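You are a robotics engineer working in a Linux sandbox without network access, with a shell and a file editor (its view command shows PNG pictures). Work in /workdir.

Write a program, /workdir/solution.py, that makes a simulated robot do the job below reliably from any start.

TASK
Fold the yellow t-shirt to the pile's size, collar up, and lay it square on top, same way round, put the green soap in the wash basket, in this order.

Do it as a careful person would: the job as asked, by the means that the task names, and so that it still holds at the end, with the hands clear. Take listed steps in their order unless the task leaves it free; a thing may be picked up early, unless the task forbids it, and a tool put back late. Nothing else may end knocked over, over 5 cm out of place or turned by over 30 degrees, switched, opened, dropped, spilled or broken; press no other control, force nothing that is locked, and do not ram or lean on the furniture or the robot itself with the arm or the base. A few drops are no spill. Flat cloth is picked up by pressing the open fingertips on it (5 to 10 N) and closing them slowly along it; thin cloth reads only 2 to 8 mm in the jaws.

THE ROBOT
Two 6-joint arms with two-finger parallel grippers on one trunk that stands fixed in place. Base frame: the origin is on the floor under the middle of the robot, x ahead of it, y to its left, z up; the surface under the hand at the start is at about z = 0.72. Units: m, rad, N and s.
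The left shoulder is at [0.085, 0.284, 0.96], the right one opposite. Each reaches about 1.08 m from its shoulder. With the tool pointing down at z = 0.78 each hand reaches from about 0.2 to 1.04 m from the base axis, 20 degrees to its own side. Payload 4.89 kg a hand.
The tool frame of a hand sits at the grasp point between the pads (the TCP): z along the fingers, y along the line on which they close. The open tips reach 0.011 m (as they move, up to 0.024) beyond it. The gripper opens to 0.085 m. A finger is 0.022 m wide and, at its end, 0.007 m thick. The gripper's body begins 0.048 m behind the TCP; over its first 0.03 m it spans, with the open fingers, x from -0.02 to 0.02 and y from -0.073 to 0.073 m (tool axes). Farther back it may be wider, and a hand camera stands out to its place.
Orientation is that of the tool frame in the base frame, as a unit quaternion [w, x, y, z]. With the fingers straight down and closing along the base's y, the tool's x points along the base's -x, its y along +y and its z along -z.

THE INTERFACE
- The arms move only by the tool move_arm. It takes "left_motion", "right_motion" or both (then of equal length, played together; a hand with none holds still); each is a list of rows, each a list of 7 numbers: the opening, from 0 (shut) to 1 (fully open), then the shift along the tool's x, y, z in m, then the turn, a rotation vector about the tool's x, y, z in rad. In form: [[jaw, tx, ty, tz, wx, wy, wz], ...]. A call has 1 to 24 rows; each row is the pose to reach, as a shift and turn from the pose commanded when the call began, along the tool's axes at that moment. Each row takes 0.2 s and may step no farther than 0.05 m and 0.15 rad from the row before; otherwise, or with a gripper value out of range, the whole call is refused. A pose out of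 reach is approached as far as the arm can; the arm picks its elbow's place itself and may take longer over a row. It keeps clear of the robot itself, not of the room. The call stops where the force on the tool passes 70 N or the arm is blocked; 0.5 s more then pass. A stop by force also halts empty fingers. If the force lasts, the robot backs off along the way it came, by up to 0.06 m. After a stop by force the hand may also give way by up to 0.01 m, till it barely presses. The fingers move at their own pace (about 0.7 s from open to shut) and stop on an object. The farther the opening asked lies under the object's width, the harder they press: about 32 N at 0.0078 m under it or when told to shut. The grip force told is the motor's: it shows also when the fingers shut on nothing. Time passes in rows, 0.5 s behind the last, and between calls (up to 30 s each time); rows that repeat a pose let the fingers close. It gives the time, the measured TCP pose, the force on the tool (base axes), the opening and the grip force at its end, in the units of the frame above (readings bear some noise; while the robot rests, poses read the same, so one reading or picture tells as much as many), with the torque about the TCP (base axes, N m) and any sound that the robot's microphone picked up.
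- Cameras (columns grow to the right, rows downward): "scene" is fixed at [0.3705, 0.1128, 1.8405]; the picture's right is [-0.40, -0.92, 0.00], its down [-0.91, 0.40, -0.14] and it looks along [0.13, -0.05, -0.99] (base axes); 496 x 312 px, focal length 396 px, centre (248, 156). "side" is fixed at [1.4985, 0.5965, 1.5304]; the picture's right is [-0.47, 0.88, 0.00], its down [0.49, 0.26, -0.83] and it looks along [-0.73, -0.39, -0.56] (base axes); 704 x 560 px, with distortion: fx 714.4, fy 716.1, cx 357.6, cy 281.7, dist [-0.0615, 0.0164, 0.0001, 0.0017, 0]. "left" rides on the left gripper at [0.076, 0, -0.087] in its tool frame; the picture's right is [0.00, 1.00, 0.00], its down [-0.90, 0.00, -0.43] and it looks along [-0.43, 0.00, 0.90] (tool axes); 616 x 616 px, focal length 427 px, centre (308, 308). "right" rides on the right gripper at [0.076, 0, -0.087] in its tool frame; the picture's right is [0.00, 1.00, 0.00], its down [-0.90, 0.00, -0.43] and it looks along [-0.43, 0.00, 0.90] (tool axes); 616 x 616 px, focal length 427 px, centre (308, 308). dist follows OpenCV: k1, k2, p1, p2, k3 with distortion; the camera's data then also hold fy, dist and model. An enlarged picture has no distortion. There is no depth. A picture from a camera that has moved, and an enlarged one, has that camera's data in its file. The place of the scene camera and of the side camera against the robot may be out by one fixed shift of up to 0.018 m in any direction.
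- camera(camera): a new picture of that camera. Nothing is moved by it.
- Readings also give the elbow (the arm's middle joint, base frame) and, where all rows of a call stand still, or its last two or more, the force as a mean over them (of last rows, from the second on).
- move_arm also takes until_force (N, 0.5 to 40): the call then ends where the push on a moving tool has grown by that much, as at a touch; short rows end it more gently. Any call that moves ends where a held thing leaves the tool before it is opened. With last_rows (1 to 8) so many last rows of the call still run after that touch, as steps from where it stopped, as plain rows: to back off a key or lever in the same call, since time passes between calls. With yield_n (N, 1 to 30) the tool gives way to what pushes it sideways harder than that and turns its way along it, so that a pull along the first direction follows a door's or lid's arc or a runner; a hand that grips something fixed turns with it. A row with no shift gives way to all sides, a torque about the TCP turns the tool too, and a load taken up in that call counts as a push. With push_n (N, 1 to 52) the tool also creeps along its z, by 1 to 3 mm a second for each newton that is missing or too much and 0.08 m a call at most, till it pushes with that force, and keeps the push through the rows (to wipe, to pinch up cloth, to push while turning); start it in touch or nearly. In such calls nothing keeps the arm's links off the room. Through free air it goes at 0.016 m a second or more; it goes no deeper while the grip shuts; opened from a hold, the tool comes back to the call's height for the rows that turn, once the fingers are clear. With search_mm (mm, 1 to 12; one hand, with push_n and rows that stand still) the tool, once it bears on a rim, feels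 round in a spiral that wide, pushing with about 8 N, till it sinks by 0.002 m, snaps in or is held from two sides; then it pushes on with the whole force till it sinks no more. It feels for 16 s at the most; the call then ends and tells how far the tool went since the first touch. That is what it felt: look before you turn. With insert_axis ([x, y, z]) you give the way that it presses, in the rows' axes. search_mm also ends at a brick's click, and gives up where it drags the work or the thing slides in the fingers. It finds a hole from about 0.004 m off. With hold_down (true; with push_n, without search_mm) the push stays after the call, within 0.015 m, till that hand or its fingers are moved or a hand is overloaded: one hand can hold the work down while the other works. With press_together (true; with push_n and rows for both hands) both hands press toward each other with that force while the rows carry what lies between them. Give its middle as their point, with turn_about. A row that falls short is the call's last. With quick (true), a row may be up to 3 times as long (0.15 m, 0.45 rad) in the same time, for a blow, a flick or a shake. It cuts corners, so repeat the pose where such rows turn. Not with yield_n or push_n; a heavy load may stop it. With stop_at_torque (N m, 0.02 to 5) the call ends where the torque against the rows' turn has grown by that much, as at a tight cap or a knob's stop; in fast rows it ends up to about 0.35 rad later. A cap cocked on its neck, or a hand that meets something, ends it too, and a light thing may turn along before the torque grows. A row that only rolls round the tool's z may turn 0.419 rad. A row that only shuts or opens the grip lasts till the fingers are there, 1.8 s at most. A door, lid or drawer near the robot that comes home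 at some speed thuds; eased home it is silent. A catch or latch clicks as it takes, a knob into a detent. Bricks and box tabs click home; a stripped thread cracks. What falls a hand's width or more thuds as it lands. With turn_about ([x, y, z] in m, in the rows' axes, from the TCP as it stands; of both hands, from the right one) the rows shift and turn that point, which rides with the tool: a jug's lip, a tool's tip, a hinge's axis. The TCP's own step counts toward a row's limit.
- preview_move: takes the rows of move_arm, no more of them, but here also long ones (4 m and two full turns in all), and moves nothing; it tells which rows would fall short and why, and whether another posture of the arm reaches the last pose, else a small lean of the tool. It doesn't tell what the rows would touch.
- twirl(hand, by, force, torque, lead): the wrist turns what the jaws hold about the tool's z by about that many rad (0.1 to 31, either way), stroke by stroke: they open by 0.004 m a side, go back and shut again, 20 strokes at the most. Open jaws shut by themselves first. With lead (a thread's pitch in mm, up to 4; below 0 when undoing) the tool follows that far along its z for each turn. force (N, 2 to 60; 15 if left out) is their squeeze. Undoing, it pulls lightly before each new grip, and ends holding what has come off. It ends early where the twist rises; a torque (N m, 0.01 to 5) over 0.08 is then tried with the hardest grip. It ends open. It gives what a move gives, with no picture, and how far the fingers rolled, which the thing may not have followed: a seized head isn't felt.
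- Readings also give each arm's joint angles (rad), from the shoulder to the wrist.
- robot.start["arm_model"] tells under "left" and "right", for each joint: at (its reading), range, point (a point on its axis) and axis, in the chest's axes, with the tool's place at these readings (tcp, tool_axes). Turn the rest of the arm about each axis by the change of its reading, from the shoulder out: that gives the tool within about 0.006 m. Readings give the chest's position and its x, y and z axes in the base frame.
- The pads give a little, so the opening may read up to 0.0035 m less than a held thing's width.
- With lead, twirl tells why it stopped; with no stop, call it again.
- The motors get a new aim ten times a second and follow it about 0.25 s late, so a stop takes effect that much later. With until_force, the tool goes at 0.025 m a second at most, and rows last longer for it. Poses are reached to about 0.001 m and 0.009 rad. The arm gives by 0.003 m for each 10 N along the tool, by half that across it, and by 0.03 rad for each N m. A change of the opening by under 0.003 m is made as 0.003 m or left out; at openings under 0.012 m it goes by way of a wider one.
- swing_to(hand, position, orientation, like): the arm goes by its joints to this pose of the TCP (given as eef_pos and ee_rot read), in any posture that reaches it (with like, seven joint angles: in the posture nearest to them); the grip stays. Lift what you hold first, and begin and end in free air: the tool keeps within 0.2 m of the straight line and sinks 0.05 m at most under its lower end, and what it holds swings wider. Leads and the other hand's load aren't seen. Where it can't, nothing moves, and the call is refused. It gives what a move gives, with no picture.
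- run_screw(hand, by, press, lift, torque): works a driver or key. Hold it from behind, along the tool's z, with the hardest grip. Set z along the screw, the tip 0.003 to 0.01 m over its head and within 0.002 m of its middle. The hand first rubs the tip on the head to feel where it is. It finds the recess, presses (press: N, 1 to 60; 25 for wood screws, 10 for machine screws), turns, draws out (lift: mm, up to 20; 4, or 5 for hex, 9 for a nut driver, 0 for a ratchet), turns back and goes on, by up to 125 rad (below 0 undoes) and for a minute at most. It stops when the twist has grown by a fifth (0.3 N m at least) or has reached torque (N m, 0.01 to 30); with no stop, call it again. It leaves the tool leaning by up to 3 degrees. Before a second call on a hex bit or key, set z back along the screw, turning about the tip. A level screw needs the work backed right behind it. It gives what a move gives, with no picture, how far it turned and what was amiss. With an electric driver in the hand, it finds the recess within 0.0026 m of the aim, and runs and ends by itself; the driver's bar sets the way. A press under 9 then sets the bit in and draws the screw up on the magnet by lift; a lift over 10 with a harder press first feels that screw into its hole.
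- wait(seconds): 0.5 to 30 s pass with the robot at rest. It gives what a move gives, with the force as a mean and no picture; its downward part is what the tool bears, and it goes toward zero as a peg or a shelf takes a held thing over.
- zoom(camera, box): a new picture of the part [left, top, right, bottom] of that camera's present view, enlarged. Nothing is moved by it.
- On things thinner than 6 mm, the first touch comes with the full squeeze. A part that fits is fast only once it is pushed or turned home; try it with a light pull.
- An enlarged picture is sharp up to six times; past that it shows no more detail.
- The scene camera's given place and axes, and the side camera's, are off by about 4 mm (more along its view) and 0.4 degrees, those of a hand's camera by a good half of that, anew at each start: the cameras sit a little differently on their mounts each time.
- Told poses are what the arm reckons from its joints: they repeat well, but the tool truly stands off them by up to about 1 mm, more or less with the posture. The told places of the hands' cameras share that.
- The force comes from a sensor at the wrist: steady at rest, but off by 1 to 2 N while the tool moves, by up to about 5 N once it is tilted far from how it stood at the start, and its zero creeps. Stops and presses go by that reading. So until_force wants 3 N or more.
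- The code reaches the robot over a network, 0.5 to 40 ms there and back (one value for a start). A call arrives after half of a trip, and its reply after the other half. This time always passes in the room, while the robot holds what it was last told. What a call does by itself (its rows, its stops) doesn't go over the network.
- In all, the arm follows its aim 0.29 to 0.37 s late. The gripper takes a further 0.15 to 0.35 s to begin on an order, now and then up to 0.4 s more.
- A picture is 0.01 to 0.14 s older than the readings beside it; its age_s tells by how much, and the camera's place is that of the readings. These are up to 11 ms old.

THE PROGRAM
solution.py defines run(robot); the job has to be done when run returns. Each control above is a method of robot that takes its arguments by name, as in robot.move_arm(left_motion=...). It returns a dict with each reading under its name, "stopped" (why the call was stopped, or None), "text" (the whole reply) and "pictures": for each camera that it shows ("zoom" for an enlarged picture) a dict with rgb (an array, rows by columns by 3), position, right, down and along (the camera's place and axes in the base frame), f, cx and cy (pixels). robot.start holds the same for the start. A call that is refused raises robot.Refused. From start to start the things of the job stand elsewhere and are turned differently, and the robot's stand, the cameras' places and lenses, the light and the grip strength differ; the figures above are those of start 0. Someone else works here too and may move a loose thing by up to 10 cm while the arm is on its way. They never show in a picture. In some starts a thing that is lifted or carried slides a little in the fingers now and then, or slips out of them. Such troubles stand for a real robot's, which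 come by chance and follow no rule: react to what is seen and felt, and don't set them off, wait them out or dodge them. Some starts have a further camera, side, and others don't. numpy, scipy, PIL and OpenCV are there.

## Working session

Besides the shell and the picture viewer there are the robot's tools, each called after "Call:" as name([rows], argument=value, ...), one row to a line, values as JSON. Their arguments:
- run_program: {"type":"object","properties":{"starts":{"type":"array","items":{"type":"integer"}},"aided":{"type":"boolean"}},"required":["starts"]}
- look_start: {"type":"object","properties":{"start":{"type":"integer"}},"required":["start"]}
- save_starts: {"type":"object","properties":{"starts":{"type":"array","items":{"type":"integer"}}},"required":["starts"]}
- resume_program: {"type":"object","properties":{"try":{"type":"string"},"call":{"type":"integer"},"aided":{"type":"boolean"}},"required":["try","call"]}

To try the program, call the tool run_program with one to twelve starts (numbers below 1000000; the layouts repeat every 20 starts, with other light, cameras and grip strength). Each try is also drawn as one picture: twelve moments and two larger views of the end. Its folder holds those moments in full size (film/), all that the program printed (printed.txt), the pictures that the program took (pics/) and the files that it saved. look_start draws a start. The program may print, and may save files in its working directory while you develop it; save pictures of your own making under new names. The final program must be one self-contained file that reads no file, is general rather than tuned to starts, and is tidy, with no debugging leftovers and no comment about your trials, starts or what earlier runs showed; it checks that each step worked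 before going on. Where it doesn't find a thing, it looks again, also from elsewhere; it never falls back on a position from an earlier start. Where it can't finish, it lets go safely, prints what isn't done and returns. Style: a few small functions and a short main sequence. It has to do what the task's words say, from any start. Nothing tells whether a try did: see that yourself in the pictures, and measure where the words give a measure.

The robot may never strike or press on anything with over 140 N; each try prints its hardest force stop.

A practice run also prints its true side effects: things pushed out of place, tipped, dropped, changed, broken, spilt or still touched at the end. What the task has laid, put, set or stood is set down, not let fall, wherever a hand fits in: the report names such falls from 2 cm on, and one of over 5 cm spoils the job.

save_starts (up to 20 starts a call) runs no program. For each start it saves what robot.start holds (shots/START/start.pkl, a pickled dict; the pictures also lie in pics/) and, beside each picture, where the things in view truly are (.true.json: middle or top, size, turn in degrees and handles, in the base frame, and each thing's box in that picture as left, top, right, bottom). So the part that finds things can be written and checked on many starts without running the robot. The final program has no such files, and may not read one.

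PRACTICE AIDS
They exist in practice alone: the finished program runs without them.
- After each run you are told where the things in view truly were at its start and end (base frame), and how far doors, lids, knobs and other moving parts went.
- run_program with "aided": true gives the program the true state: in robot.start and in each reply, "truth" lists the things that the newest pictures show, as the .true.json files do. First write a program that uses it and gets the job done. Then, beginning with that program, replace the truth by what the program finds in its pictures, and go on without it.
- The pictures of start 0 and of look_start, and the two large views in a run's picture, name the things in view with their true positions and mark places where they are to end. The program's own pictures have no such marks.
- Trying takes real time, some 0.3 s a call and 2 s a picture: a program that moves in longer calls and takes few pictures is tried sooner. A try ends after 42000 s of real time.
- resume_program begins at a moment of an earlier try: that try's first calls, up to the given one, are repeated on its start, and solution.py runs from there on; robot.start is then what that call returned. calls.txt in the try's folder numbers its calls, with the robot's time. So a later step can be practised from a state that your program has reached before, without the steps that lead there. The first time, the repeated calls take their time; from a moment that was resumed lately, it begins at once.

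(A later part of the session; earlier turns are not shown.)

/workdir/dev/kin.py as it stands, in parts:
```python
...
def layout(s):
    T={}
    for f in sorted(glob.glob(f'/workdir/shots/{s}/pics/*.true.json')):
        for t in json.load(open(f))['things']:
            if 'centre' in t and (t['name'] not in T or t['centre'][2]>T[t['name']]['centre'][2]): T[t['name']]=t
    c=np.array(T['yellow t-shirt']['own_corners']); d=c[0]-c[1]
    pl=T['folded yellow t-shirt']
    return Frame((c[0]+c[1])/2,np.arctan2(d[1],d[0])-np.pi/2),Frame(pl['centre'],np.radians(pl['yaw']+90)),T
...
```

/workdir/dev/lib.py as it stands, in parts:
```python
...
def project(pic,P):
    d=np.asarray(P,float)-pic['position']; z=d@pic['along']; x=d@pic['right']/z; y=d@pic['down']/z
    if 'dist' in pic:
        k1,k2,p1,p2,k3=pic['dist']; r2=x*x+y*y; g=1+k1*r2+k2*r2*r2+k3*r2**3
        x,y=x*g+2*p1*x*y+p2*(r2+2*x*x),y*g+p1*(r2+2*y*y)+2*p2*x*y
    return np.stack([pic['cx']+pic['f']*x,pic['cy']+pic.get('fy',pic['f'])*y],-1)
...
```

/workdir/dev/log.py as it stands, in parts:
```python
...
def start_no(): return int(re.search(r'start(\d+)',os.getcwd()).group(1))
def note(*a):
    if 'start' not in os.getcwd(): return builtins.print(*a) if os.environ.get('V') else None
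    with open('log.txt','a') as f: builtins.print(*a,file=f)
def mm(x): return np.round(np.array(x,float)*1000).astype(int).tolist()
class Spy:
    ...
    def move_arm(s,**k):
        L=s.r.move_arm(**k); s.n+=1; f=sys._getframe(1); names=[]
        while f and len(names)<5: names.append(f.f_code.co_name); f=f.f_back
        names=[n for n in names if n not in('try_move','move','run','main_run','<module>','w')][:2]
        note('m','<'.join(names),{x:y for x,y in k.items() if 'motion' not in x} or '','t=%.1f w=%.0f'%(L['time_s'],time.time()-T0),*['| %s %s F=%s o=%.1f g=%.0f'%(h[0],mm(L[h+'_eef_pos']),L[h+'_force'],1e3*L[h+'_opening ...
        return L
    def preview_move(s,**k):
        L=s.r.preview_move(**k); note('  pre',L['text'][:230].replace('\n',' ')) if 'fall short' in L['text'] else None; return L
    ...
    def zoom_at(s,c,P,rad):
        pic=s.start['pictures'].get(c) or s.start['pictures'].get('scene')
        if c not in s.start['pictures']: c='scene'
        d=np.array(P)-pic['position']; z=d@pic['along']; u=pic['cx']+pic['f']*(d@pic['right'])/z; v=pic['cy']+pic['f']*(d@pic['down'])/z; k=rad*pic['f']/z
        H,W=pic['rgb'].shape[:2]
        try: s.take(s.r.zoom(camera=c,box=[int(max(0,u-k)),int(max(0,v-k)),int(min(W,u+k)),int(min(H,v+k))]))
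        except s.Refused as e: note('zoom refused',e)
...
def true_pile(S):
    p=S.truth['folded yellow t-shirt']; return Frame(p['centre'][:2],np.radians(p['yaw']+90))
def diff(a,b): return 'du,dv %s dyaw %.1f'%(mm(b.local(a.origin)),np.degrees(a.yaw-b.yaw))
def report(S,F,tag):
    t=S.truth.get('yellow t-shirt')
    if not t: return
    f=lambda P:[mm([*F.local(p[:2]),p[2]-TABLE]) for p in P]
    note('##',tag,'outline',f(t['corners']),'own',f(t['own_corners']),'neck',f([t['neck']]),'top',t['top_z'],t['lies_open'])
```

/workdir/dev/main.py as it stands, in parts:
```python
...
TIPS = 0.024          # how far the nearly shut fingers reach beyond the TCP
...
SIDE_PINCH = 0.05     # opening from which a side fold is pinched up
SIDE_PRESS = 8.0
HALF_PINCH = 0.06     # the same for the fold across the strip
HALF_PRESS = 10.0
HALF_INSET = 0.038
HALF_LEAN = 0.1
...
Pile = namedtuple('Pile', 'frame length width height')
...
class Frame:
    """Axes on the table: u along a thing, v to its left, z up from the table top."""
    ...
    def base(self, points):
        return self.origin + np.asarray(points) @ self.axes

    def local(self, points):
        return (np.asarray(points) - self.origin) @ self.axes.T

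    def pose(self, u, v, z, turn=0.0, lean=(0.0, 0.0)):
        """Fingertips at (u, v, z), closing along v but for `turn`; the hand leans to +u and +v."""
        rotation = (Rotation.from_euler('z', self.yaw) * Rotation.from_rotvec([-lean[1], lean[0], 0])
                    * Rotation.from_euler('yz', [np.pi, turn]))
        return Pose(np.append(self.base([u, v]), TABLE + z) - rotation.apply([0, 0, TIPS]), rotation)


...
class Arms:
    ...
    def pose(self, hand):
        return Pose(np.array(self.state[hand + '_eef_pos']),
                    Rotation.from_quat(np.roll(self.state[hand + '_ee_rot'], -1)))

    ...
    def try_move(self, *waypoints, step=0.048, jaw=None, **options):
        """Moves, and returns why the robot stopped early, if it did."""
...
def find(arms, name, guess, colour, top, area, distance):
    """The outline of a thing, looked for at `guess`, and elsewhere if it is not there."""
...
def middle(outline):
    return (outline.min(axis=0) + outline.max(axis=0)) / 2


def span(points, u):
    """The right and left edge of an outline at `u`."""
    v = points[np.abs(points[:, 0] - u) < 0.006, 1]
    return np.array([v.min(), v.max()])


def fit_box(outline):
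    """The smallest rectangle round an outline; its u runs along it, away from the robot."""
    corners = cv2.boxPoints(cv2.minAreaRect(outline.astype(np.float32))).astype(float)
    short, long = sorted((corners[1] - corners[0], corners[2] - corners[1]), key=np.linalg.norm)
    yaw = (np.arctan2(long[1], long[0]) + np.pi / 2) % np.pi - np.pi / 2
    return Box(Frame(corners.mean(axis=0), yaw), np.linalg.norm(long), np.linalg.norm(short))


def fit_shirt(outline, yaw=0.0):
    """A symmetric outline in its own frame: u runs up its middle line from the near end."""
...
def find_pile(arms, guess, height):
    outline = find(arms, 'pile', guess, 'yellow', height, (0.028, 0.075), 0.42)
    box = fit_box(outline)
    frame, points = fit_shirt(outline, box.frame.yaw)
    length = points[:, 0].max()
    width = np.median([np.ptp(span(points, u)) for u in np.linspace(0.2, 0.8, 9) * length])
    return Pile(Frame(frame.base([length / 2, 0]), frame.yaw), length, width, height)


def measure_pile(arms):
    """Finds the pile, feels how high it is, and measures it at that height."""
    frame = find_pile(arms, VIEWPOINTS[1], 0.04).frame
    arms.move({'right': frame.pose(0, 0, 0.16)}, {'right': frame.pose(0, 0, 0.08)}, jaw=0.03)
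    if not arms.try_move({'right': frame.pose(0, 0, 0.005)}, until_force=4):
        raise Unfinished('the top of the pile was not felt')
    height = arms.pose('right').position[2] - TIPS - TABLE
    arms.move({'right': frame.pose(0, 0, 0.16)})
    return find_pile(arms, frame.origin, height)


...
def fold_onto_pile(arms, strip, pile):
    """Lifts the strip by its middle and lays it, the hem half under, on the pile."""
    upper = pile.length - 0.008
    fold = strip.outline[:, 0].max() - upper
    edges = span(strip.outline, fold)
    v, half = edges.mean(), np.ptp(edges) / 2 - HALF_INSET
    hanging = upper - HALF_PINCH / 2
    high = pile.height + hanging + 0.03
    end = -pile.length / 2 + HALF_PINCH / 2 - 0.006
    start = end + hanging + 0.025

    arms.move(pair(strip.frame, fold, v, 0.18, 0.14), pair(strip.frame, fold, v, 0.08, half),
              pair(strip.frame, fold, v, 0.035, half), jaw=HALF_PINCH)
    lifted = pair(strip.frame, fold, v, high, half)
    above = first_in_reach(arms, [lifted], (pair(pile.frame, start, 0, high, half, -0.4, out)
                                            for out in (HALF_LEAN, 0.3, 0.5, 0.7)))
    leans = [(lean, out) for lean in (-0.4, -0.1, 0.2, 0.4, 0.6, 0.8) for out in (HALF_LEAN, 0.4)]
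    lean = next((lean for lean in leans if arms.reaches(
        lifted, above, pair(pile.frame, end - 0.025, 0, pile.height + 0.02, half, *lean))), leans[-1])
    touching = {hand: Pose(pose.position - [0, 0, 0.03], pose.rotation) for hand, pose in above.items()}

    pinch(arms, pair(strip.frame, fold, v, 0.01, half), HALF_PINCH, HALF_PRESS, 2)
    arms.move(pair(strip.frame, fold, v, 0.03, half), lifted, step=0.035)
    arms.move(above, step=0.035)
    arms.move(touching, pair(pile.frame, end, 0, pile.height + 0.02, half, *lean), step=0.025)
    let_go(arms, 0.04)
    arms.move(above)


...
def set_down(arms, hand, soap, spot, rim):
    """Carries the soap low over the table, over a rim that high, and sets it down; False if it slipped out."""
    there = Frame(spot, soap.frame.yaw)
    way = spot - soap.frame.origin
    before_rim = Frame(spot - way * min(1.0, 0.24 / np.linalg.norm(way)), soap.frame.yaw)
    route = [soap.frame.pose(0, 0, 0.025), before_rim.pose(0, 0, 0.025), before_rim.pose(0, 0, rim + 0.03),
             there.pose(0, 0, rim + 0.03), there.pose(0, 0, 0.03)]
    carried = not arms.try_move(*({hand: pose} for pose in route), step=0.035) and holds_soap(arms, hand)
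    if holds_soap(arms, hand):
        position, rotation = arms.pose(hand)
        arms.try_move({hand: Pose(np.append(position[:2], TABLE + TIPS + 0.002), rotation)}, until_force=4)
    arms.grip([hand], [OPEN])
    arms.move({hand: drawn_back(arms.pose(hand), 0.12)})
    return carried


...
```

Call:
run_program(starts=[1001,1002,1003,1004,1006,1007,1008,1009,1012,1014,1017,1019], aided=true)

```text
start 1001: the program ran to its end; ended at 37 s after 59 calls; force stops 0; side effects: none; picture: runs/007_start1001/film.png
truly, at the start (base frame, m): yellow t-shirt middle [0.501, -0.02, 0.722], its own corners (two of the hem, then the upper outer ends) [[0.27, 0.147, 0.722], [0.27, -0.186, 0.722], [0.616, -0.272, 0.723], [0.616, 0.232, 0.723]], the middle of its top edge [0.704, -0.02, 0.722], 100% lying open; green soap middle [0.651, -0.326, 0.738], turned -21.0 degrees; wash basket top [0.59, 0.38, 0.726], turned -90.0 degrees; wash basket middle [0.59, 0.38, 0.75], turned -90.0 degrees; folded yellow t-shirt middle [0.396, -0.424, 0.751], turned -99.0 degrees; folded yellow t-shirt middle [0.404, -0.438, 0.73], turned -102.0 degrees
truly, at the end (base frame, m): yellow t-shirt middle [0.501, -0.02, 0.722], its own corners (two of the hem, then the upper outer ends) [[0.27, 0.147, 0.722], [0.27, -0.186, 0.722], [0.616, -0.272, 0.721], [0.616, 0.232, 0.723]], the middle of its top edge [0.704, -0.02, 0.722], 100% lying open; green soap middle [0.652, -0.295, 0.739], turned -21.0 degrees; wash basket top [0.59, 0.38, 0.726], turned -90.0 degrees; folded yellow t-shirt middle [0.396, -0.424, 0.751], turned -99.0 degrees; folded yellow t-shirt middle [0.404, -0.439, 0.73], turned -102.0 degrees; wash basket middle [0.59, 0.38, 0.75],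 turned -90.0 degrees

start 1002: the program ran to its end; ended at 33 s after 53 calls; force stops 0; side effects: none; picture: runs/007_start1002/film.png
truly, at the start (base frame, m): yellow t-shirt middle [0.584, -0.011, 0.722], its own corners (two of the hem, then the upper outer ends) [[0.347, 0.148, 0.722], [0.358, -0.185, 0.722], [0.707, -0.259, 0.723], [0.69, 0.245, 0.723]], the middle of its top edge [0.787, -0.004, 0.722], 100% lying open; green soap middle [0.747, -0.363, 0.738], turned -34.0 degrees; wash basket top [0.64, 0.38, 0.726], turned -90.0 degrees; folded yellow t-shirt middle [0.465, -0.451, 0.751], turned -113.0 degrees; folded yellow t-shirt middle [0.47, -0.457, 0.73], turned -115.0 degrees; wash basket middle [0.64, 0.38, 0.75], turned -90.0 degrees
truly, at the end (base frame, m): yellow t-shirt middle [0.584, -0.011, 0.722], its own corners (two of the hem, then the upper outer ends) [[0.347, 0.148, 0.722], [0.358, -0.185, 0.722], [0.707, -0.259, 0.723], [0.69, 0.245, 0.723]], the middle of its top edge [0.787, -0.004, 0.722], 100% lying open; green soap middle [0.746, -0.333, 0.738], turned -34.0 degrees; wash basket top [0.64, 0.38, 0.726], turned -90.0 degrees; folded yellow t-shirt middle [0.465, -0.451, 0.751], turned -113.0 degrees; folded yellow t-shirt middle [0.47, -0.457, 0.73], turned -115.0 degrees; wash basket middle [0.64, 0.38, 0.75], turned -90.0 degrees

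start 1003: the program ran to its end; ended at 32 s after 53 calls; force stops 0; side effects: none; picture: runs/007_start1003/film.png
truly, at the start (base frame, m): yellow t-shirt middle [0.563, -0.014, 0.722], its own corners (two of the hem, then the upper outer ends) [[0.333, 0.154, 0.722], [0.33, -0.179, 0.722], [0.676, -0.267, 0.723], [0.68, 0.237, 0.723]], the middle of its top edge [0.766, -0.015, 0.722], 100% lying open; green soap middle [0.743, -0.336, 0.738], turned -96.0 degrees; wash basket top [0.64, 0.38, 0.726], turned -90.0 degrees; wash basket middle [0.64, 0.38, 0.75], turned -90.0 degrees; folded yellow t-shirt middle [0.498, -0.425, 0.751], turned -113.0 degrees; folded yellow t-shirt middle [0.503, -0.432, 0.73], turned -116.0 degrees
truly, at the end (base frame, m): yellow t-shirt middle [0.563, -0.014, 0.722], its own corners (two of the hem, then the upper outer ends) [[0.333, 0.154, 0.722], [0.33, -0.179, 0.722], [0.676, -0.267, 0.723], [0.68, 0.237, 0.723]], the middle of its top edge [0.766, -0.015, 0.722], 100% lying open; green soap middle [0.744, -0.305, 0.738], turned -96.0 degrees; wash basket top [0.64, 0.38, 0.726], turned -90.0 degrees; folded yellow t-shirt middle [0.498, -0.425, 0.751], turned -113.0 degrees; folded yellow t-shirt middle [0.503, -0.432, 0.73], turned -116.0 degrees; wash basket middle [0.64, 0.38, 0.75], turned -90.0 degrees

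start 1004: the program ran to its end; ended at 36 s after 62 calls; force stops 1, the hardest at 75 N; side effects: none; picture: runs/007_start1004/film.png
truly, at the start (base frame, m): yellow t-shirt middle [0.499, 0.043, 0.722], its own corners (two of the hem, then the upper outer ends) [[0.268, 0.21, 0.722], [0.267, -0.123, 0.722], [0.613, -0.21, 0.723], [0.614, 0.295, 0.723]], the middle of its top edge [0.702, 0.043, 0.722], 100% lying open; green soap middle [0.636, -0.355, 0.738], turned -80.0 degrees; wash basket top [0.59, 0.43, 0.726], turned -90.0 degrees; wash basket middle [0.59, 0.43, 0.75], turned -90.0 degrees; folded yellow t-shirt middle [0.407, -0.399, 0.751], turned -91.0 degrees; folded yellow t-shirt middle [0.417, -0.409, 0.73], turned -94.0 degrees
truly, at the end (base frame, m): yellow t-shirt middle [0.499, 0.043, 0.722], its own corners (two of the hem, then the upper outer ends) [[0.268, 0.21, 0.722], [0.267, -0.123, 0.722], [0.613, -0.21, 0.723], [0.614, 0.295, 0.723]], the middle of its top edge [0.702, 0.043, 0.722], 100% lying open; green soap middle [0.638, -0.324, 0.738], turned -80.0 degrees; wash basket top [0.59, 0.43, 0.726], turned -90.0 degrees; folded yellow t-shirt middle [0.407, -0.399, 0.751], turned -91.0 degrees; folded yellow t-shirt middle [0.417, -0.409, 0.73], turned -94.0 degrees; wash basket middle [0.59, 0.43, 0.75], turned -90.0 degrees

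start 1006: the program ran to its end; ended at 41 s after 65 calls; force stops 0; side effects: none; picture: runs/007_start1006/film.png
truly, at the start (base frame, m): yellow t-shirt middle [0.628, -0.055, 0.722], its own corners (two of the hem, then the upper outer ends) [[0.398, 0.114, 0.722], [0.395, -0.219, 0.722], [0.74, -0.309, 0.723], [0.745, 0.196, 0.723]], the middle of its top edge [0.831, -0.057, 0.722], 100% lying open; green soap middle [0.809, -0.52, 0.738], turned -113.0 degrees; wash basket top [0.69, 0.33, 0.726], turned -90.0 degrees; folded yellow t-shirt middle [0.574, -0.497, 0.751], turned -81.0 degrees; wash basket middle [0.69, 0.33, 0.75], turned -90.0 degrees; folded yellow t-shirt middle [0.587, -0.498, 0.73], turned -84.0 degrees
truly, at the end (base frame, m): yellow t-shirt middle [0.628, -0.055, 0.722], its own corners (two of the hem, then the upper outer ends) [[0.398, 0.114, 0.722], [0.395, -0.219, 0.722], [0.74, -0.309, 0.723], [0.745, 0.196, 0.723]], the middle of its top edge [0.831, -0.057, 0.722], 100% lying open; green soap middle [0.808, -0.488, 0.738], turned -113.0 degrees; wash basket top [0.69, 0.33, 0.726], turned -90.0 degrees; folded yellow t-shirt middle [0.574, -0.497, 0.751], turned -81.0 degrees; folded yellow t-shirt middle [0.587, -0.498, 0.73], turned -84.0 degrees; wash basket middle [0.69, 0.33, 0.75], turned -90.0 degrees

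start 1007: the program ran to its end; ended at 36 s after 65 calls; force stops 1, the hardest at 72 N; side effects: none; picture: runs/007_start1007/film.png
truly, at the start (base frame, m): yellow t-shirt middle [0.451, -0.07, 0.722], its own corners (two of the hem, then the upper outer ends) [[0.22, 0.097, 0.722], [0.22, -0.236, 0.722], [0.566, -0.322, 0.723], [0.566, 0.182, 0.723]], the middle of its top edge [0.654, -0.07, 0.722], 100% lying open; green soap middle [0.708, -0.349, 0.738], turned 144.0 degrees; wash basket top [0.54, 0.33, 0.726], turned -90.0 degrees; wash basket middle [0.54, 0.33, 0.75], turned -90.0 degrees; folded yellow t-shirt middle [0.331, -0.493, 0.751], turned -80.0 degrees; folded yellow t-shirt middle [0.344, -0.493, 0.73], turned -83.0 degrees; leaflet middle [1.051, 0.03, 0.873], turned 90.0 degrees
truly, at the end (base frame, m): yellow t-shirt middle [0.451, -0.07, 0.722], its own corners (two of the hem, then the upper outer ends) [[0.22, 0.097, 0.722], [0.22, -0.236, 0.722], [0.566, -0.322, 0.723], [0.566, 0.182, 0.723]], the middle of its top edge [0.654, -0.07, 0.722], 100% lying open; green soap middle [0.707, -0.32, 0.738], turned 144.0 degrees; wash basket top [0.54, 0.33, 0.726], turned -90.0 degrees; wash basket middle [0.54, 0.33, 0.75], turned -90.0 degrees; folded yellow t-shirt middle [0.331, -0.493, 0.751], turned -80.0 degrees; folded yellow t-shirt middle [0.344, -0.493, 0.73], turned -83.0 degrees

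start 1008: the program ran to its end; ended at 36 s after 62 calls; force stops 0; side effects: none; picture: runs/007_start1008/film.png
truly, at the start (base frame, m): yellow t-shirt middle [0.427, -0.014, 0.722], its own corners (two of the hem, then the upper outer ends) [[0.204, 0.163, 0.722], [0.188, -0.17, 0.722], [0.53, -0.272, 0.723], [0.554, 0.232, 0.723]], the middle of its top edge [0.63, -0.024, 0.722], 100% lying open; green soap middle [0.751, -0.361, 0.738], turned 90.0 degrees; wash basket top [0.54, 0.38, 0.726], turned -90.0 degrees; wash basket middle [0.54, 0.38, 0.75], turned -90.0 degrees; folded yellow t-shirt middle [0.432, -0.402, 0.751], turned -95.0 degrees; folded yellow t-shirt middle [0.442, -0.415, 0.73], turned -97.0 degrees
truly, at the end (base frame, m): yellow t-shirt middle [0.427, -0.014, 0.722], its own corners (two of the hem, then the upper outer ends) [[0.204, 0.163, 0.722], [0.188, -0.17, 0.722], [0.53, -0.272, 0.723], [0.554, 0.232, 0.723]], the middle of its top edge [0.63, -0.024, 0.722], 100% lying open; green soap middle [0.75, -0.33, 0.738], turned 90.0 degrees; wash basket top [0.54, 0.38, 0.726], turned -90.0 degrees; wash basket middle [0.54, 0.38, 0.75], turned -90.0 degrees; folded yellow t-shirt middle [0.432, -0.402, 0.751], turned -95.0 degrees; folded yellow t-shirt middle [0.442, -0.415, 0.73], turned -97.0 degrees

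start 1009: the program ran to its end; ended at 38 s after 66 calls; force stops 0; side effects: none; picture: runs/007_start1009/film.png
truly, at the start (base frame, m): yellow t-shirt middle [0.608, 0.038, 0.722], its own corners (two of the hem, then the upper outer ends) [[0.377, 0.206, 0.722], [0.376, -0.127, 0.722], [0.722, -0.215, 0.723], [0.724, 0.29, 0.723]], the middle of its top edge [0.811, 0.037, 0.722], 100% lying open; green soap middle [0.887, -0.322, 0.738], turned 24.0 degrees; wash basket top [0.69, 0.43, 0.726], turned -90.0 degrees; folded yellow t-shirt middle [0.533, -0.344, 0.751], turned -82.0 degrees; folded yellow t-shirt middle [0.546, -0.346, 0.73], turned -85.0 degrees; wash basket middle [0.69, 0.43, 0.75], turned -90.0 degrees
truly, at the end (base frame, m): yellow t-shirt middle [0.608, 0.038, 0.722], its own corners (two of the hem, then the upper outer ends) [[0.377, 0.206, 0.722], [0.376, -0.127, 0.722], [0.722, -0.215, 0.723], [0.724, 0.29, 0.723]], the middle of its top edge [0.811, 0.037, 0.722], 100% lying open; green soap middle [0.886, -0.29, 0.738], turned 24.0 degrees; wash basket top [0.69, 0.43, 0.726], turned -90.0 degrees; wash basket middle [0.69, 0.43, 0.75], turned -90.0 degrees; folded yellow t-shirt middle [0.533, -0.344, 0.751], turned -82.0 degrees; folded yellow t-shirt middle [0.546, -0.346, 0.73], turned -85.0 degrees

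start 1012: the program ran to its end; ended at 34 s after 57 calls; force stops 0; side effects: none; picture: runs/007_start1012/film.png
truly, at the start (base frame, m): yellow t-shirt middle [0.551, 0.03, 0.722], its own corners (two of the hem, then the upper outer ends) [[0.32, 0.197, 0.722], [0.32, -0.136, 0.722], [0.666, -0.222, 0.723], [0.666, 0.282, 0.723]], the middle of its top edge [0.754, 0.03, 0.722], 100% lying open; green soap middle [0.86, -0.274, 0.738], turned -164.0 degrees; wash basket top [0.64, 0.43, 0.726], turned -90.0 degrees; wash basket middle [0.64, 0.43, 0.75], turned -90.0 degrees; folded yellow t-shirt middle [0.501, -0.367, 0.751], turned -65.0 degrees; folded yellow t-shirt middle [0.514, -0.371, 0.73], turned -67.0 degrees
truly, at the end (base frame, m): yellow t-shirt middle [0.551, 0.03, 0.722], its own corners (two of the hem, then the upper outer ends) [[0.32, 0.197, 0.722], [0.32, -0.136, 0.722], [0.666, -0.222, 0.723], [0.666, 0.282, 0.723]], the middle of its top edge [0.754, 0.03, 0.722], 100% lying open; green soap middle [0.861, -0.245, 0.738], turned -164.0 degrees; wash basket top [0.64, 0.43, 0.726], turned -90.0 degrees; wash basket middle [0.64, 0.43, 0.75], turned -90.0 degrees; folded yellow t-shirt middle [0.501, -0.367, 0.751], turned -65.0 degrees; folded yellow t-shirt middle [0.514, -0.371, 0.73], turned -67.0 degrees

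start 1014: the program ran to its end; ended at 38 s after 65 calls; force stops 0; side effects: none; picture: runs/007_start1014/film.png
truly, at the start (base frame, m): yellow t-shirt middle [0.501, 0.08, 0.722], its own corners (two of the hem, then the upper outer ends) [[0.27, 0.247, 0.722], [0.27, -0.086, 0.722], [0.616, -0.172, 0.723], [0.616, 0.332, 0.723]], the middle of its top edge [0.704, 0.08, 0.722], 100% lying open; green soap middle [0.739, -0.18, 0.738], turned 24.0 degrees; wash basket top [0.59, 0.48, 0.726], turned -90.0 degrees; wash basket middle [0.59, 0.48, 0.75], turned -90.0 degrees; folded yellow t-shirt middle [0.513, -0.348, 0.751], turned -80.0 degrees; folded yellow t-shirt middle [0.526, -0.347, 0.73], turned -83.0 degrees
truly, at the end (base frame, m): yellow t-shirt middle [0.501, 0.08, 0.722], its own corners (two of the hem, then the upper outer ends) [[0.27, 0.247, 0.722], [0.27, -0.086, 0.722], [0.616, -0.172, 0.723], [0.616, 0.332, 0.723]], the middle of its top edge [0.704, 0.08, 0.722], 100% lying open; green soap middle [0.739, -0.15, 0.738], turned 24.0 degrees; wash basket top [0.59, 0.48, 0.726], turned -90.0 degrees; folded yellow t-shirt middle [0.513, -0.348, 0.751], turned -80.0 degrees; wash basket middle [0.59, 0.48, 0.75], turned -90.0 degrees; folded yellow t-shirt middle [0.526, -0.347, 0.73], turned -83.0 degrees

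start 1017: the program ran to its end; ended at 38 s after 65 calls; force stops 0; side effects: none; picture: runs/007_start1017/film.png
truly, at the start (base frame, m): yellow t-shirt middle [0.503, -0.061, 0.722], its own corners (two of the hem, then the upper outer ends) [[0.278, 0.114, 0.722], [0.266, -0.219, 0.722], [0.608, -0.318, 0.723], [0.627, 0.187, 0.723]], the middle of its top edge [0.706, -0.069, 0.722], 100% lying open; green soap middle [0.805, -0.446, 0.738], turned -138.0 degrees; wash basket top [0.59, 0.33, 0.726], turned -90.0 degrees; wash basket middle [0.59, 0.33, 0.75], turned -90.0 degrees; folded yellow t-shirt middle [0.484, -0.501, 0.751], turned -68.0 degrees; folded yellow t-shirt middle [0.497, -0.503, 0.73], turned -71.0 degrees
truly, at the end (base frame, m): yellow t-shirt middle [0.503, -0.061, 0.722], its own corners (two of the hem, then the upper outer ends) [[0.278, 0.114, 0.722], [0.266, -0.219, 0.722], [0.608, -0.318, 0.723], [0.627, 0.187, 0.723]], the middle of its top edge [0.706, -0.069, 0.722], 100% lying open; green soap middle [0.804, -0.415, 0.738], turned -138.0 degrees; wash basket top [0.59, 0.33, 0.726], turned -90.0 degrees; wash basket middle [0.59, 0.33, 0.75], turned -90.0 degrees; folded yellow t-shirt middle [0.484, -0.501, 0.751], turned -68.0 degrees; folded yellow t-shirt middle [0.497, -0.503, 0.73], turned -71.0 degrees

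start 1019: the program ran to its end; ended at 36 s after 62 calls; force stops 0; side effects: none; picture: runs/007_start1019/film.png
truly, at the start (base frame, m): yellow t-shirt middle [0.614, -0.067, 0.722], its own corners (two of the hem, then the upper outer ends) [[0.38, 0.096, 0.722], [0.385, -0.237, 0.722], [0.732, -0.318, 0.723], [0.725, 0.187, 0.723]], the middle of its top edge [0.817, -0.064, 0.722], 100% lying open; green soap middle [0.726, -0.402, 0.738], turned 127.0 degrees; wash basket top [0.69, 0.33, 0.726], turned -90.0 degrees; wash basket middle [0.69, 0.33, 0.75], turned -90.0 degrees; folded yellow t-shirt middle [0.498, -0.437, 0.751], turned -91.0 degrees; folded yellow t-shirt middle [0.509, -0.447, 0.73], turned -94.0 degrees
truly, at the end (base frame, m): yellow t-shirt middle [0.614, -0.067, 0.722], its own corners (two of the hem, then the upper outer ends) [[0.38, 0.096, 0.722], [0.385, -0.237, 0.722], [0.732, -0.318, 0.721], [0.725, 0.187, 0.723]], the middle of its top edge [0.817, -0.064, 0.722], 100% lying open; green soap middle [0.726, -0.371, 0.739], turned 127.0 degrees; wash basket top [0.69, 0.33, 0.726], turned -90.0 degrees; folded yellow t-shirt middle [0.498, -0.437, 0.751], turned -91.0 degrees; folded yellow t-shirt middle [0.509, -0.447, 0.73], turned -94.0 degrees; wash basket middle [0.69, 0.33, 0.75], turned -90.0 degrees
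```

```bash
cd /workdir; for d in runs/007_*; do echo "== $d"; grep -E '^##|STOP' $d/log.txt | cut -c1-200; done; grep -h pre runs/007_start1007/log.txt | sort | uniq -c | sort -rn | head -5
```

```text
== runs/007_start1001
m measure_pile<_run_code {'until_force': 4} t=7.3 w=28 | r [400, -424, 779] F=[-3.4, 2.0, 5.9] o=30.4 g=0 STOP stopped in row 2 (right hand): the force on the tool changed by as much as was asked; the
## pile du,dv [3, 0] dyaw -0.1 [218, 177, 35]
## shirt du,dv [-1, 0] dyaw -0.0 [442, -164, 164, -255, 256]
## side 1 True
## side -1 True
## above [0.1, 0.3, 0.5, 0.7]
## end 0 [(0.2, 0.1), (0.2, 0.4), (0.4, 0.1), (0.4, 0.4), (0.6, 0.1), (0.6, 0.4)]
## end 0.025 [(0.2, 0.1), (0.2, 0.4), (0.4, 0.1), (0.4, 0.4), (0.6, 0.1), (0.6, 0.4)]
## basket du,dv [-1, 2] dyaw 0.2 [281, 222]
## soap du,dv [2, 2] dyaw 0.1 [84, 50]
## pick True
m set_down<_run_code {'until_force': 4} t=34.4 w=175 | r [654, -296, 749] F=[-0.7, 0.5, 1.3] o=49.9 g=23 STOP stopped in row 1 (right hand): the force on the tool changed by as much as was asked; the 
## put True
== runs/007_start1002
m measure_pile<_run_code {'until_force': 4} t=6.6 w=24 | r [463, -451, 781] F=[-0.9, 1.3, 3.5] o=30.0 g=0 STOP stopped in row 2 (right hand): the force on the tool changed by as much as was asked; the
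## pile du,dv [2, -1] dyaw 0.7 [217, 177, 37]
## shirt du,dv [0, -2] dyaw -0.1 [443, -165, 165, -256, 256]
## side 1 True
## side -1 True
## above [0.5, 0.7]
## end 0 [(-0.1, 0.1), (-0.1, 0.4), (0.2, 0.1), (0.2, 0.4), (0.4, 0.4), (0.6, 0.4)]
## end 0.025 [(0.2, 0.1), (0.2, 0.4), (0.4, 0.1), (0.4, 0.4), (0.6, 0.4)]
## basket du,dv [0, 1] dyaw -0.1 [282, 222]
## soap du,dv [2, 0] dyaw 0.2 [84, 50]
## pick True
m set_down<_run_code {'until_force': 4} t=30.5 w=132 | r [749, -334, 749] F=[0.3, -0.4, -0.3] o=49.9 g=34 STOP stopped in row 1 (right hand): the force on the tool changed by as much as was asked; the
## put True
== runs/007_start1003
m measure_pile<_run_code {'until_force': 4} t=6.4 w=21 | r [495, -426, 784] F=[-0.4, -0.6, -0.3] o=30.0 g=0 STOP stopped in row 2 (right hand): the force on the tool changed by as much as was asked; t
## pile du,dv [0, -1] dyaw 0.2 [216, 176, 40]
## shirt du,dv [-2, -3] dyaw 0.2 [446, -166, 166, -258, 258]
## side 1 True
## side -1 True
## above [0.5, 0.7]
## end 0 [(-0.1, 0.1), (-0.1, 0.4), (0.2, 0.1), (0.2, 0.4), (0.4, 0.1), (0.4, 0.4), (0.6, 0.4)]
## end 0.025 [(-0.1, 0.1), (-0.1, 0.4), (0.2, 0.1), (0.2, 0.4), (0.4, 0.1), (0.4, 0.4), (0.6, 0.4)]
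## basket du,dv [-1, -3] dyaw 0.3 [285, 226]
## soap du,dv [0, 0] dyaw 0.5 [84, 49]
## pick True
m set_down<_run_code {'until_force': 4} t=29.6 w=122 | r [744, -306, 749] F=[-0.3, -0.7, 1.5] o=49.9 g=22 STOP stopped in row 1 (right hand): the force on the tool changed by as much as was asked; the
## put True
== runs/007_start1004
m measure_pile<_run_code {'until_force': 4} t=7.1 w=31 | r [411, -398, 780] F=[-0.9, -0.3, 6.9] o=30.0 g=0 STOP stopped in row 2 (right hand): the force on the tool passed its limit at 75 N (the readi
## pile du,dv [3, 2] dyaw 0.0 [217, 176, 35]
## shirt du,dv [-3, 1] dyaw 0.2 [444, -165, 165, -257, 257]
## side 1 True
## side -1 True
## above [0.1, 0.3, 0.5, 0.7]
## end 0 [(0.2, 0.1), (0.2, 0.4), (0.4, 0.1), (0.4, 0.4), (0.6, 0.1), (0.6, 0.4)]
## end 0.025 [(0.2, 0.1), (0.2, 0.4), (0.4, 0.1), (0.4, 0.4), (0.6, 0.1), (0.6, 0.4)]
## basket du,dv [-3, 1] dyaw 0.1 [282, 224]
## soap du,dv [-1, 1] dyaw -0.2 [84, 50]
## pick True
m set_down<_run_code {'until_force': 4} t=33.2 w=144 | r [638, -323, 749] F=[0.9, 0.1, -1.1] o=50.0 g=43 STOP stopped in row 1 (right hand): the force on the tool changed by as much as was asked; the 
## put True
== runs/007_start1006
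m measure_pile<_run_code {'until_force': 4} t=8.2 w=31 | r [572, -499, 785] F=[0.5, 0.1, 0.3] o=29.6 g=0 STOP stopped in row 2 (right hand): the force on the tool changed by as much as was asked; the 
## pile du,dv [-4, 0] dyaw -0.0 [218, 178, 41]
## shirt du,dv [0, 1] dyaw -0.2 [443, -165, 165, -256, 257]
## side 1 True
## side -1 True
## above [0.7]
## end 0 [(-0.4, 0.1), (-0.4, 0.4), (-0.1, 0.4), (0.2, 0.4), (0.4, 0.4)]
## end 0.025 [(-0.4, 0.4), (-0.1, 0.4), (0.2, 0.4), (0.4, 0.4), (0.6, 0.4)]
## basket du,dv [-2, 0] dyaw -0.1 [283, 224]
## soap du,dv [-1, 3] dyaw 0.4 [86, 51]
## pick True
m set_down<_run_code {'until_force': 4} t=38.5 w=158 | r [807, -489, 749] F=[0.5, 0.4, -0.2] o=50.1 g=27 STOP stopped in row 1 (right hand): the force on the tool changed by as much as was asked; the 
## put True
== runs/007_start1007
m measure_pile<_run_code {'until_force': 4} t=8.7 w=31 | r [332, -494, 779] F=[-1.3, 0.6, 5.7] o=29.9 g=0 STOP stopped in row 2 (right hand): the force on the tool passed its limit at 72 N (the readin
## pile du,dv [0, -1] dyaw 0.2 [220, 179, 35]
## shirt du,dv [0, 3] dyaw 0.0 [441, -164, 164, -255, 256]
## side 1 True
## side -1 True
## above [0.1, 0.3, 0.5, 0.7]
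## end 0 [(0.4, 0.4), (0.6, 0.1), (0.6, 0.4)]
## end 0.025 [(0.6, 0.1), (0.6, 0.4)]
## basket du,dv [-1, 3] dyaw -0.1 [282, 222]
## soap du,dv [0, -1] dyaw 0.2 [85, 51]
## pick True
m set_down<_run_code {'until_force': 4} t=33.7 w=144 | r [708, -320, 750] F=[0.0, -0.1, -0.1] o=49.9 g=38 STOP stopped in row 1 (right hand): the force on the tool changed by as much as was asked; the
## put True
== runs/007_start1008
m measure_pile<_run_code {'until_force': 4} t=6.3 w=24 | r [431, -400, 784] F=[0.1, -0.1, 0.3] o=29.5 g=0 STOP stopped in row 2 (right hand): the force on the tool changed by as much as was asked; the
## pile du,dv [-1, 2] dyaw 0.5 [218, 177, 40]
## shirt du,dv [2, 3] dyaw 0.0 [446, -165, 166, -258, 258]
## side 1 True
## side -1 True
## above [0.1, 0.3, 0.5, 0.7]
## end 0 [(0.2, 0.1), (0.2, 0.4), (0.4, 0.1), (0.4, 0.4), (0.6, 0.1), (0.6, 0.4)]
## end 0.025 [(0.2, 0.1), (0.2, 0.4), (0.4, 0.1), (0.4, 0.4), (0.6, 0.1), (0.6, 0.4)]
## basket du,dv [2, 3] dyaw 0.0 [283, 224]
## soap du,dv [-3, -1] dyaw 0.0 [86, 50]
## pick True
m set_down<_run_code {'until_force': 4} t=33.6 w=148 | r [750, -328, 749] F=[-0.6, 0.5, -1.1] o=50.0 g=36 STOP stopped in row 1 (right hand): the force on the tool changed by as much as was asked; the
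## put True
== runs/007_start1009
m measure_pile<_run_code {'until_force': 4} t=8.7 w=30 | r [537, -342, 784] F=[0.3, 0.0, 0.4] o=30.4 g=0 STOP stopped in row 2 (right hand): the force on the tool changed by as much as was asked; the 
## pile du,dv [4, 2] dyaw 0.7 [215, 176, 40]
## shirt du,dv [4, -1] dyaw 0.0 [445, -165, 165, -256, 257]
## side 1 True
## side -1 True
## above [0.1, 0.3, 0.5, 0.7]
## end 0 [(-0.4, 0.1), (-0.4, 0.4), (-0.1, 0.1), (-0.1, 0.4), (0.2, 0.1), (0.2, 0.4), (0.4, 0.1), (0.4, 0.4), (0.6, 0.1), (0.6, 0.4)]
## end 0.025 [(-0.4, 0.1), (-0.4, 0.4), (-0.1, 0.1), (-0.1, 0.4), (0.2, 0.1), (0.2, 0.4), (0.4, 0.1), (0.4, 0.4), (0.6, 0.1), (0.6, 0.4)]
## basket du,dv [1, -1] dyaw 0.0 [282, 222]
## soap du,dv [4, 3] dyaw 0.3 [85, 50]
## pick True
m set_down<_run_code {'until_force': 4} t=35.6 w=145 | r [889, -288, 749] F=[0.7, 0.0, 0.0] o=50.0 g=34 STOP stopped in row 1 (right hand): the force on the tool changed by as much as was asked; the c
## put True
== runs/007_start1012
m measure_pile<_run_code {'until_force': 4} t=6.7 w=20 | r [498, -370, 782] F=[0.3, 0.3, 2.5] o=30.5 g=0 STOP stopped in row 2 (right hand): the force on the tool changed by as much as was asked; the 
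## pile du,dv [-1, -2] dyaw 0.4 [219, 178, 38]
## shirt du,dv [0, 0] dyaw 0.3 [445, -165, 165, -257, 258]
## side 1 True
## side -1 True
## above [0.1, 0.3, 0.5, 0.7]
## end 0 [(-0.1, 0.1), (-0.1, 0.4), (0.2, 0.1), (0.2, 0.4), (0.4, 0.1), (0.4, 0.4), (0.6, 0.1), (0.6, 0.4)]
## end 0.025 [(-0.1, 0.4), (0.2, 0.1), (0.2, 0.4), (0.4, 0.1), (0.4, 0.4), (0.6, 0.1), (0.6, 0.4)]
## basket du,dv [0, 1] dyaw 0.2 [284, 224]
## soap du,dv [-2, -1] dyaw -0.3 [85, 50]
## pick True
m set_down<_run_code {'until_force': 4} t=31.5 w=118 | r [858, -246, 750] F=[-0.2, 0.0, 0.6] o=50.0 g=34 STOP stopped in row 1 (right hand): the force on the tool changed by as much as was asked; the 
## put True
== runs/007_start1014
m measure_pile<_run_code {'until_force': 4} t=7.5 w=29 | r [512, -348, 783] F=[-0.2, -0.2, 0.6] o=30.0 g=0 STOP stopped in row 2 (right hand): the force on the tool changed by as much as was asked; th
## pile du,dv [-1, -1] dyaw -0.2 [218, 177, 39]
## shirt du,dv [-2, -1] dyaw -0.1 [446, -166, 166, -258, 258]
## side 1 True
## side -1 True
## above [0.1, 0.3, 0.5, 0.7]
## end 0 [(-0.4, 0.1), (-0.4, 0.4), (-0.1, 0.1), (-0.1, 0.4), (0.2, 0.1), (0.2, 0.4), (0.4, 0.1), (0.4, 0.4), (0.6, 0.1), (0.6, 0.4)]
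## end 0.025 [(-0.1, 0.1), (-0.1, 0.4), (0.2, 0.1), (0.2, 0.4), (0.4, 0.1), (0.4, 0.4), (0.6, 0.1), (0.6, 0.4)]
## basket du,dv [-2, 1] dyaw 0.2 [284, 225]
## soap du,dv [-2, 0] dyaw -0.6 [85, 51]
## pick True
m set_down<_run_code {'until_force': 4} t=35.8 w=156 | r [737, -151, 749] F=[0.3, 0.0, 0.2] o=50.0 g=38 STOP stopped in row 1 (right hand): the force on the tool changed by as much as was asked; the c
## put True
== runs/007_start1017
m measure_pile<_run_code {'until_force': 4} t=7.9 w=28 | r [483, -501, 784] F=[-0.7, 0.1, 0.1] o=30.4 g=0 STOP stopped in row 2 (right hand): the force on the tool changed by as much as was asked; the
## pile du,dv [-1, 1] dyaw 0.0 [216, 175, 40]
## shirt du,dv [-2, -1] dyaw 0.1 [443, -165, 165, -256, 257]
## side 1 True
## side -1 True
## above [0.3, 0.5, 0.7]
## end 0 [(0.2, 0.4), (0.4, 0.4), (0.6, 0.4)]
## end 0.025 [(0.2, 0.4), (0.4, 0.4), (0.6, 0.4)]
## basket du,dv [-3, -1] dyaw 0.2 [283, 223]
## soap du,dv [-1, 2] dyaw 0.3 [84, 50]
## pick True
m set_down<_run_code {'until_force': 4} t=35.5 w=144 | r [803, -416, 749] F=[-1.2, 0.1, 1.3] o=49.9 g=21 STOP stopped in row 1 (right hand): the force on the tool changed by as much as was asked; the 
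## put True
== runs/007_start1019
m measure_pile<_run_code {'until_force': 4} t=6.4 w=20 | r [495, -437, 785] F=[0.3, 0.4, 1.0] o=30.5 g=0 STOP stopped in row 2 (right hand): the force on the tool changed by as much as was asked; the 
## pile du,dv [0, 1] dyaw 0.1 [214, 174, 41]
## shirt du,dv [1, 5] dyaw -0.1 [442, -164, 164, -255, 256]
## side 1 True
## side -1 True
## above [0.3, 0.5, 0.7]
## end 0 [(-0.1, 0.1), (-0.1, 0.4), (0.2, 0.1), (0.2, 0.4), (0.4, 0.1), (0.4, 0.4), (0.6, 0.4)]
## end 0.025 [(-0.1, 0.1), (-0.1, 0.4), (0.2, 0.1), (0.2, 0.4), (0.4, 0.1), (0.4, 0.4), (0.6, 0.1), (0.6, 0.4)]
## basket du,dv [0, 4] dyaw -0.1 [281, 222]
## soap du,dv [0, 1] dyaw -0.4 [84, 49]
## pick True
m set_down<_run_code {'until_force': 4} t=32.8 w=141 | r [726, -371, 750] F=[-0.4, -1.0, -0.4] o=50.1 g=37 STOP stopped in row 1 (right hand): the force on the tool changed by as much as was asked; th
## put True
      1   pre left hand would fall short: row 3 (row 3: the arm would meet the other arm; short by 0.293 m and 0.0 rad; no clear posture reaches the last pose from here) right hand would fall short: row 3 (row 3: the arm would meet the other ar
      1   pre left hand would fall short: row 3 (row 3: the arm would meet the other arm; short by 0.286 m and 0.297 rad; no clear posture reaches the last pose from here) right hand would fall short: row 3 (row 3: the arm would meet the other 
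      1   pre left hand would fall short: row 3 (row 3: the arm would meet the other arm; short by 0.283 m and 0.297 rad; no clear posture reaches the last pose from here) right hand would fall short: row 3 (row 3: the arm would meet the other 
      1   pre left hand would fall short: row 3 (row 3: the arm would meet the other arm; short by 0.272 m and 0.0 rad; no clear posture reaches the last pose from here) right hand would fall short: row 3 (row 3: the arm would meet the other ar
      1   pre left hand would fall short: row 3 (row 3: the arm would meet the other arm; short by 0.267 m and 0.576 rad; no clear posture reaches the last pose from here; it does with the tool turned by [-0.209, 0.157, 0.017] rad about the bas
```

```bash
cd /workdir; ls runs/007_start1006/pics | grep png; python - <<'E'
import sys,glob,json,cv2,numpy as np; sys.path.insert(0,'dev')
import main as M, kin, lib
ims=[]
for n in (1001,1006,1012,1007):
    f=[f for f in sorted(glob.glob(f'runs/007_start{n}/pics/*_right.png')) if '/000' not in f][2]
    pic={k:(np.array(v) if isinstance(v,list) else v) for k,v in json.load(open(f[:-3]+'json')).items()}; pic['rgb']=cv2.imread(f)[...,::-1].copy()
    F,G,T=kin.layout(n%20); U,V=np.meshgrid(np.arange(0.15,-0.15,-0.0006),np.arange(0.13,-0.13,-0.0006),indexing='ij')
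    P=G.o+np.stack([U,V,np.full_like(U,0.04)],-1)@G.R.as_matrix().T; uv=lib.project(pic,P).astype(np.float32)-0.5
    im=cv2.remap(pic['rgb'],uv[...,0],uv[...,1],cv2.INTER_LINEAR); k=lambda u,v:(int((0.13-v)/0.0006),int((0.15-u)/0.0006))
    cv2.rectangle(im,k(0.1145,0.0945),k(-0.1145,-0.0945),(255,0,0),1); ims.append(im)
cv2.imwrite('dev/v.png',np.hstack(ims)[...,::-1])
E
```

```text
000_left.png
000_right.png
000_scene.png
000_side.png
003_right.png
006_right.png
014_right.png
017_left.png
021_left.png
050_left.png
054_left.png
057_right.png
060_right.png
063_right.png
071_right.png
```

View /workdir/dev/v.png

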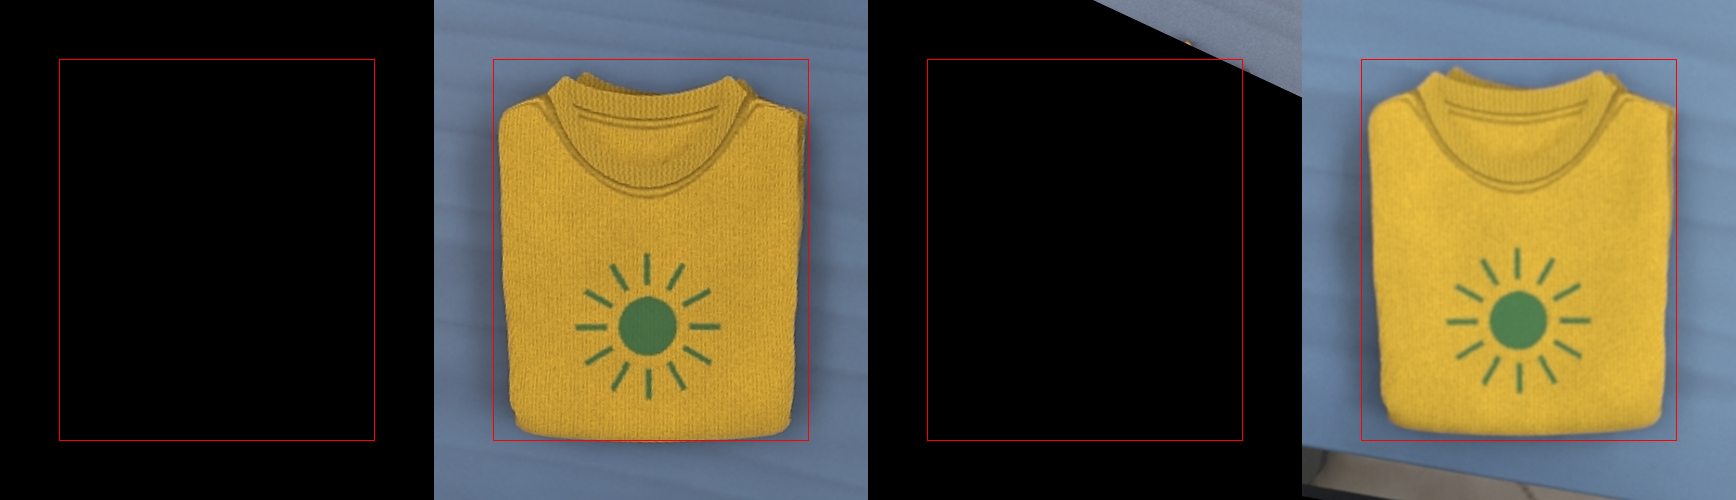

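```bash
cd /workdir && python - <<'E'
s=open('dev/main.py').read()
s=s.replace("""    outline = find(arms, 'pile', guess, 'yellow', height, (0.028, 0.075), 0.42)
    box = fit_box(outline)
    frame, points = fit_shirt(outline, box.frame.yaw)
    length = points[:, 0].max()
    width = np.median([np.ptp(span(points, u)) for u in np.linspace(0.2, 0.8, 9) * length])
    return Pile(Frame(frame.base([length / 2, 0]), frame.yaw), length, width, height)
""","""    outline = find(arms, 'pile', guess, 'yellow', height - 0.012, (0.028, 0.075), 0.42)
    frame, points = fit_shirt(outline, fit_box(outline).frame.yaw)
    length, width = np.ptp(points, axis=0)
    return Pile(Frame(frame.base([middle(points)[0], 0]), frame.yaw), length, width, height)
""")
s=s.replace("""{'right': frame.pose(0, 0, 0.08)}, jaw=0.03)
    if not arms.try_move({'right': frame.pose(0, 0, 0.005)}, until_force=4):""","""{'right': frame.pose(0, 0, 0.075)}, jaw=0.03)
    if not arms.try_move({'right': frame.pose(0, 0, 0.005)}, step=0.002, until_force=4):""")
s=s.replace("there.pose(0, 0, rim + 0.03), there.pose(0, 0, 0.03)]","there.pose(0, 0, rim + 0.03), there.pose(0, 0, 0.02)]")
s=s.replace("TABLE + TIPS + 0.002), rotation)}, until_force=4)","TABLE + TIPS), rotation)}, step=0.002, until_force=4)")
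s=s.replace("    upper = pile.length - 0.008\n","    upper = pile.length - 0.003\n")
open('dev/main.py','w').write(s)
s=open('dev/log.py').read()
s=s.replace("""        return L
    def preview_move""","""        if names and names[0] in('fold_side','fold_onto_pile','let_go') and (names[0]=='let_go' and len(k['left_motion'])>1 or k['left_motion'][-1][0]==0):
            P=(np.array(L['left_eef_pos'])+L['right_eef_pos'])/2; P[2]=(P[2]+0.72)/2
            s.zoom_at('side',P,0.27 if 'fold_side' in names else 0.19)
        return L
    def preview_move""")
s+='''
main_run=run; _fs=fit_shirt; _fop=fold_onto_pile; _cs=check_stack; _fo=follow
def follow(frame,template,outline):
    f,q=_fo(frame,template,outline); P=f.local(outline); note('## follow',diff(f,frame),'fit %.2f'%q,[mm(span(P,u)) for u in (0.03,0.12,0.22,0.3,0.38)]); report(SPY,f,'fold1'); return f,q
def fold_onto_pile(arms,strip,pile):
    P=strip.outline; note('## strip len',mm(P[:,0].max()),[mm(span(P,u)) for u in (0.03,0.12,0.22,0.3,0.38)],'pile',mm(pile[1:]),diff(pile.frame,true_pile(SPY))); report(SPY,strip.frame,'strip')
    SPY.zoom_at('side',[*strip.frame.base([0.22,0]),0.73],0.26); _fop(arms,strip,pile)
def check_stack(arms,pile):
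    _cs(arms,pile); G=true_pile(SPY); SPY.zoom_at('side',[*G.origin,0.77],0.17); report(SPY,G,'end'); note('## call',SPY.n)
def run(robot):
    global SPY
    SPY=Spy(robot); globals().update(VARIANTS.get(start_no(),{})); note('## variant',VARIANTS.get(start_no())); main_run(SPY)
'''
open('dev/log.py','w').write(s)
E
cat > dev/v1.py <<'E'
def V(sp,sn,hp,hn,ins=0.038,lean=0.1): return dict(SIDE_PINCH=sp,SIDE_PRESS=sn,HALF_PINCH=hp,HALF_PRESS=hn,HALF_INSET=ins,HALF_LEAN=lean)
VARIANTS={178:V(.05,8,.06,10),238:V(.05,8,.07,10),98:V(.04,8,.06,14),
 1021:V(.04,8,.06,10),1022:V(.05,10,.06,14),1024:V(.06,8,.07,14),1026:V(.05,6,.05,10),1027:V(.05,8,.06,10),
 1028:V(.04,11,.06,10,0.042,0.14),1029:V(.05,8,.06,8,0.03,0.05),1034:V(.06,10,.07,10,0.042,0.14),1037:V(.045,8,.05,14)}
E
cat dev/main.py dev/log.py dev/v1.py > solution.py; (timeout 550 python dev/fake2.py 1021 1022 1024 1026 1027 > /tmp/a.txt 2>&1 &); timeout 550 python dev/fake2.py 1028 1029 1034 1037 178 | grep -v "'w3', 'w3'"; sleep 10; grep -v "'w3', 'w3'" /tmp/a.txt
```

```text
layout 1028
  t=123 calls 63 soap [0.54 0.38 0.74]
layout 1029
  t=120 calls 64 soap [0.69 0.43 0.74]
layout 1034
  t=122 calls 64 soap [0.59 0.48 0.74]
layout 1037
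  t=121 calls 64 soap [0.59 0.33 0.74]
layout 178
  t=120 calls 60 soap [0.64 0.43 0.74]
layout 1021
  t=117 calls 62 soap [0.59 0.38 0.74]
layout 1022
  t=118 calls 60 soap [0.64 0.38 0.74]
layout 1024
  t=123 calls 61 soap [0.59 0.43 0.74]
layout 1026
  t=125 calls 64 soap [0.69 0.33 0.74]
layout 1027
  t=120 calls 64 soap [0.54 0.33 0.74]
```

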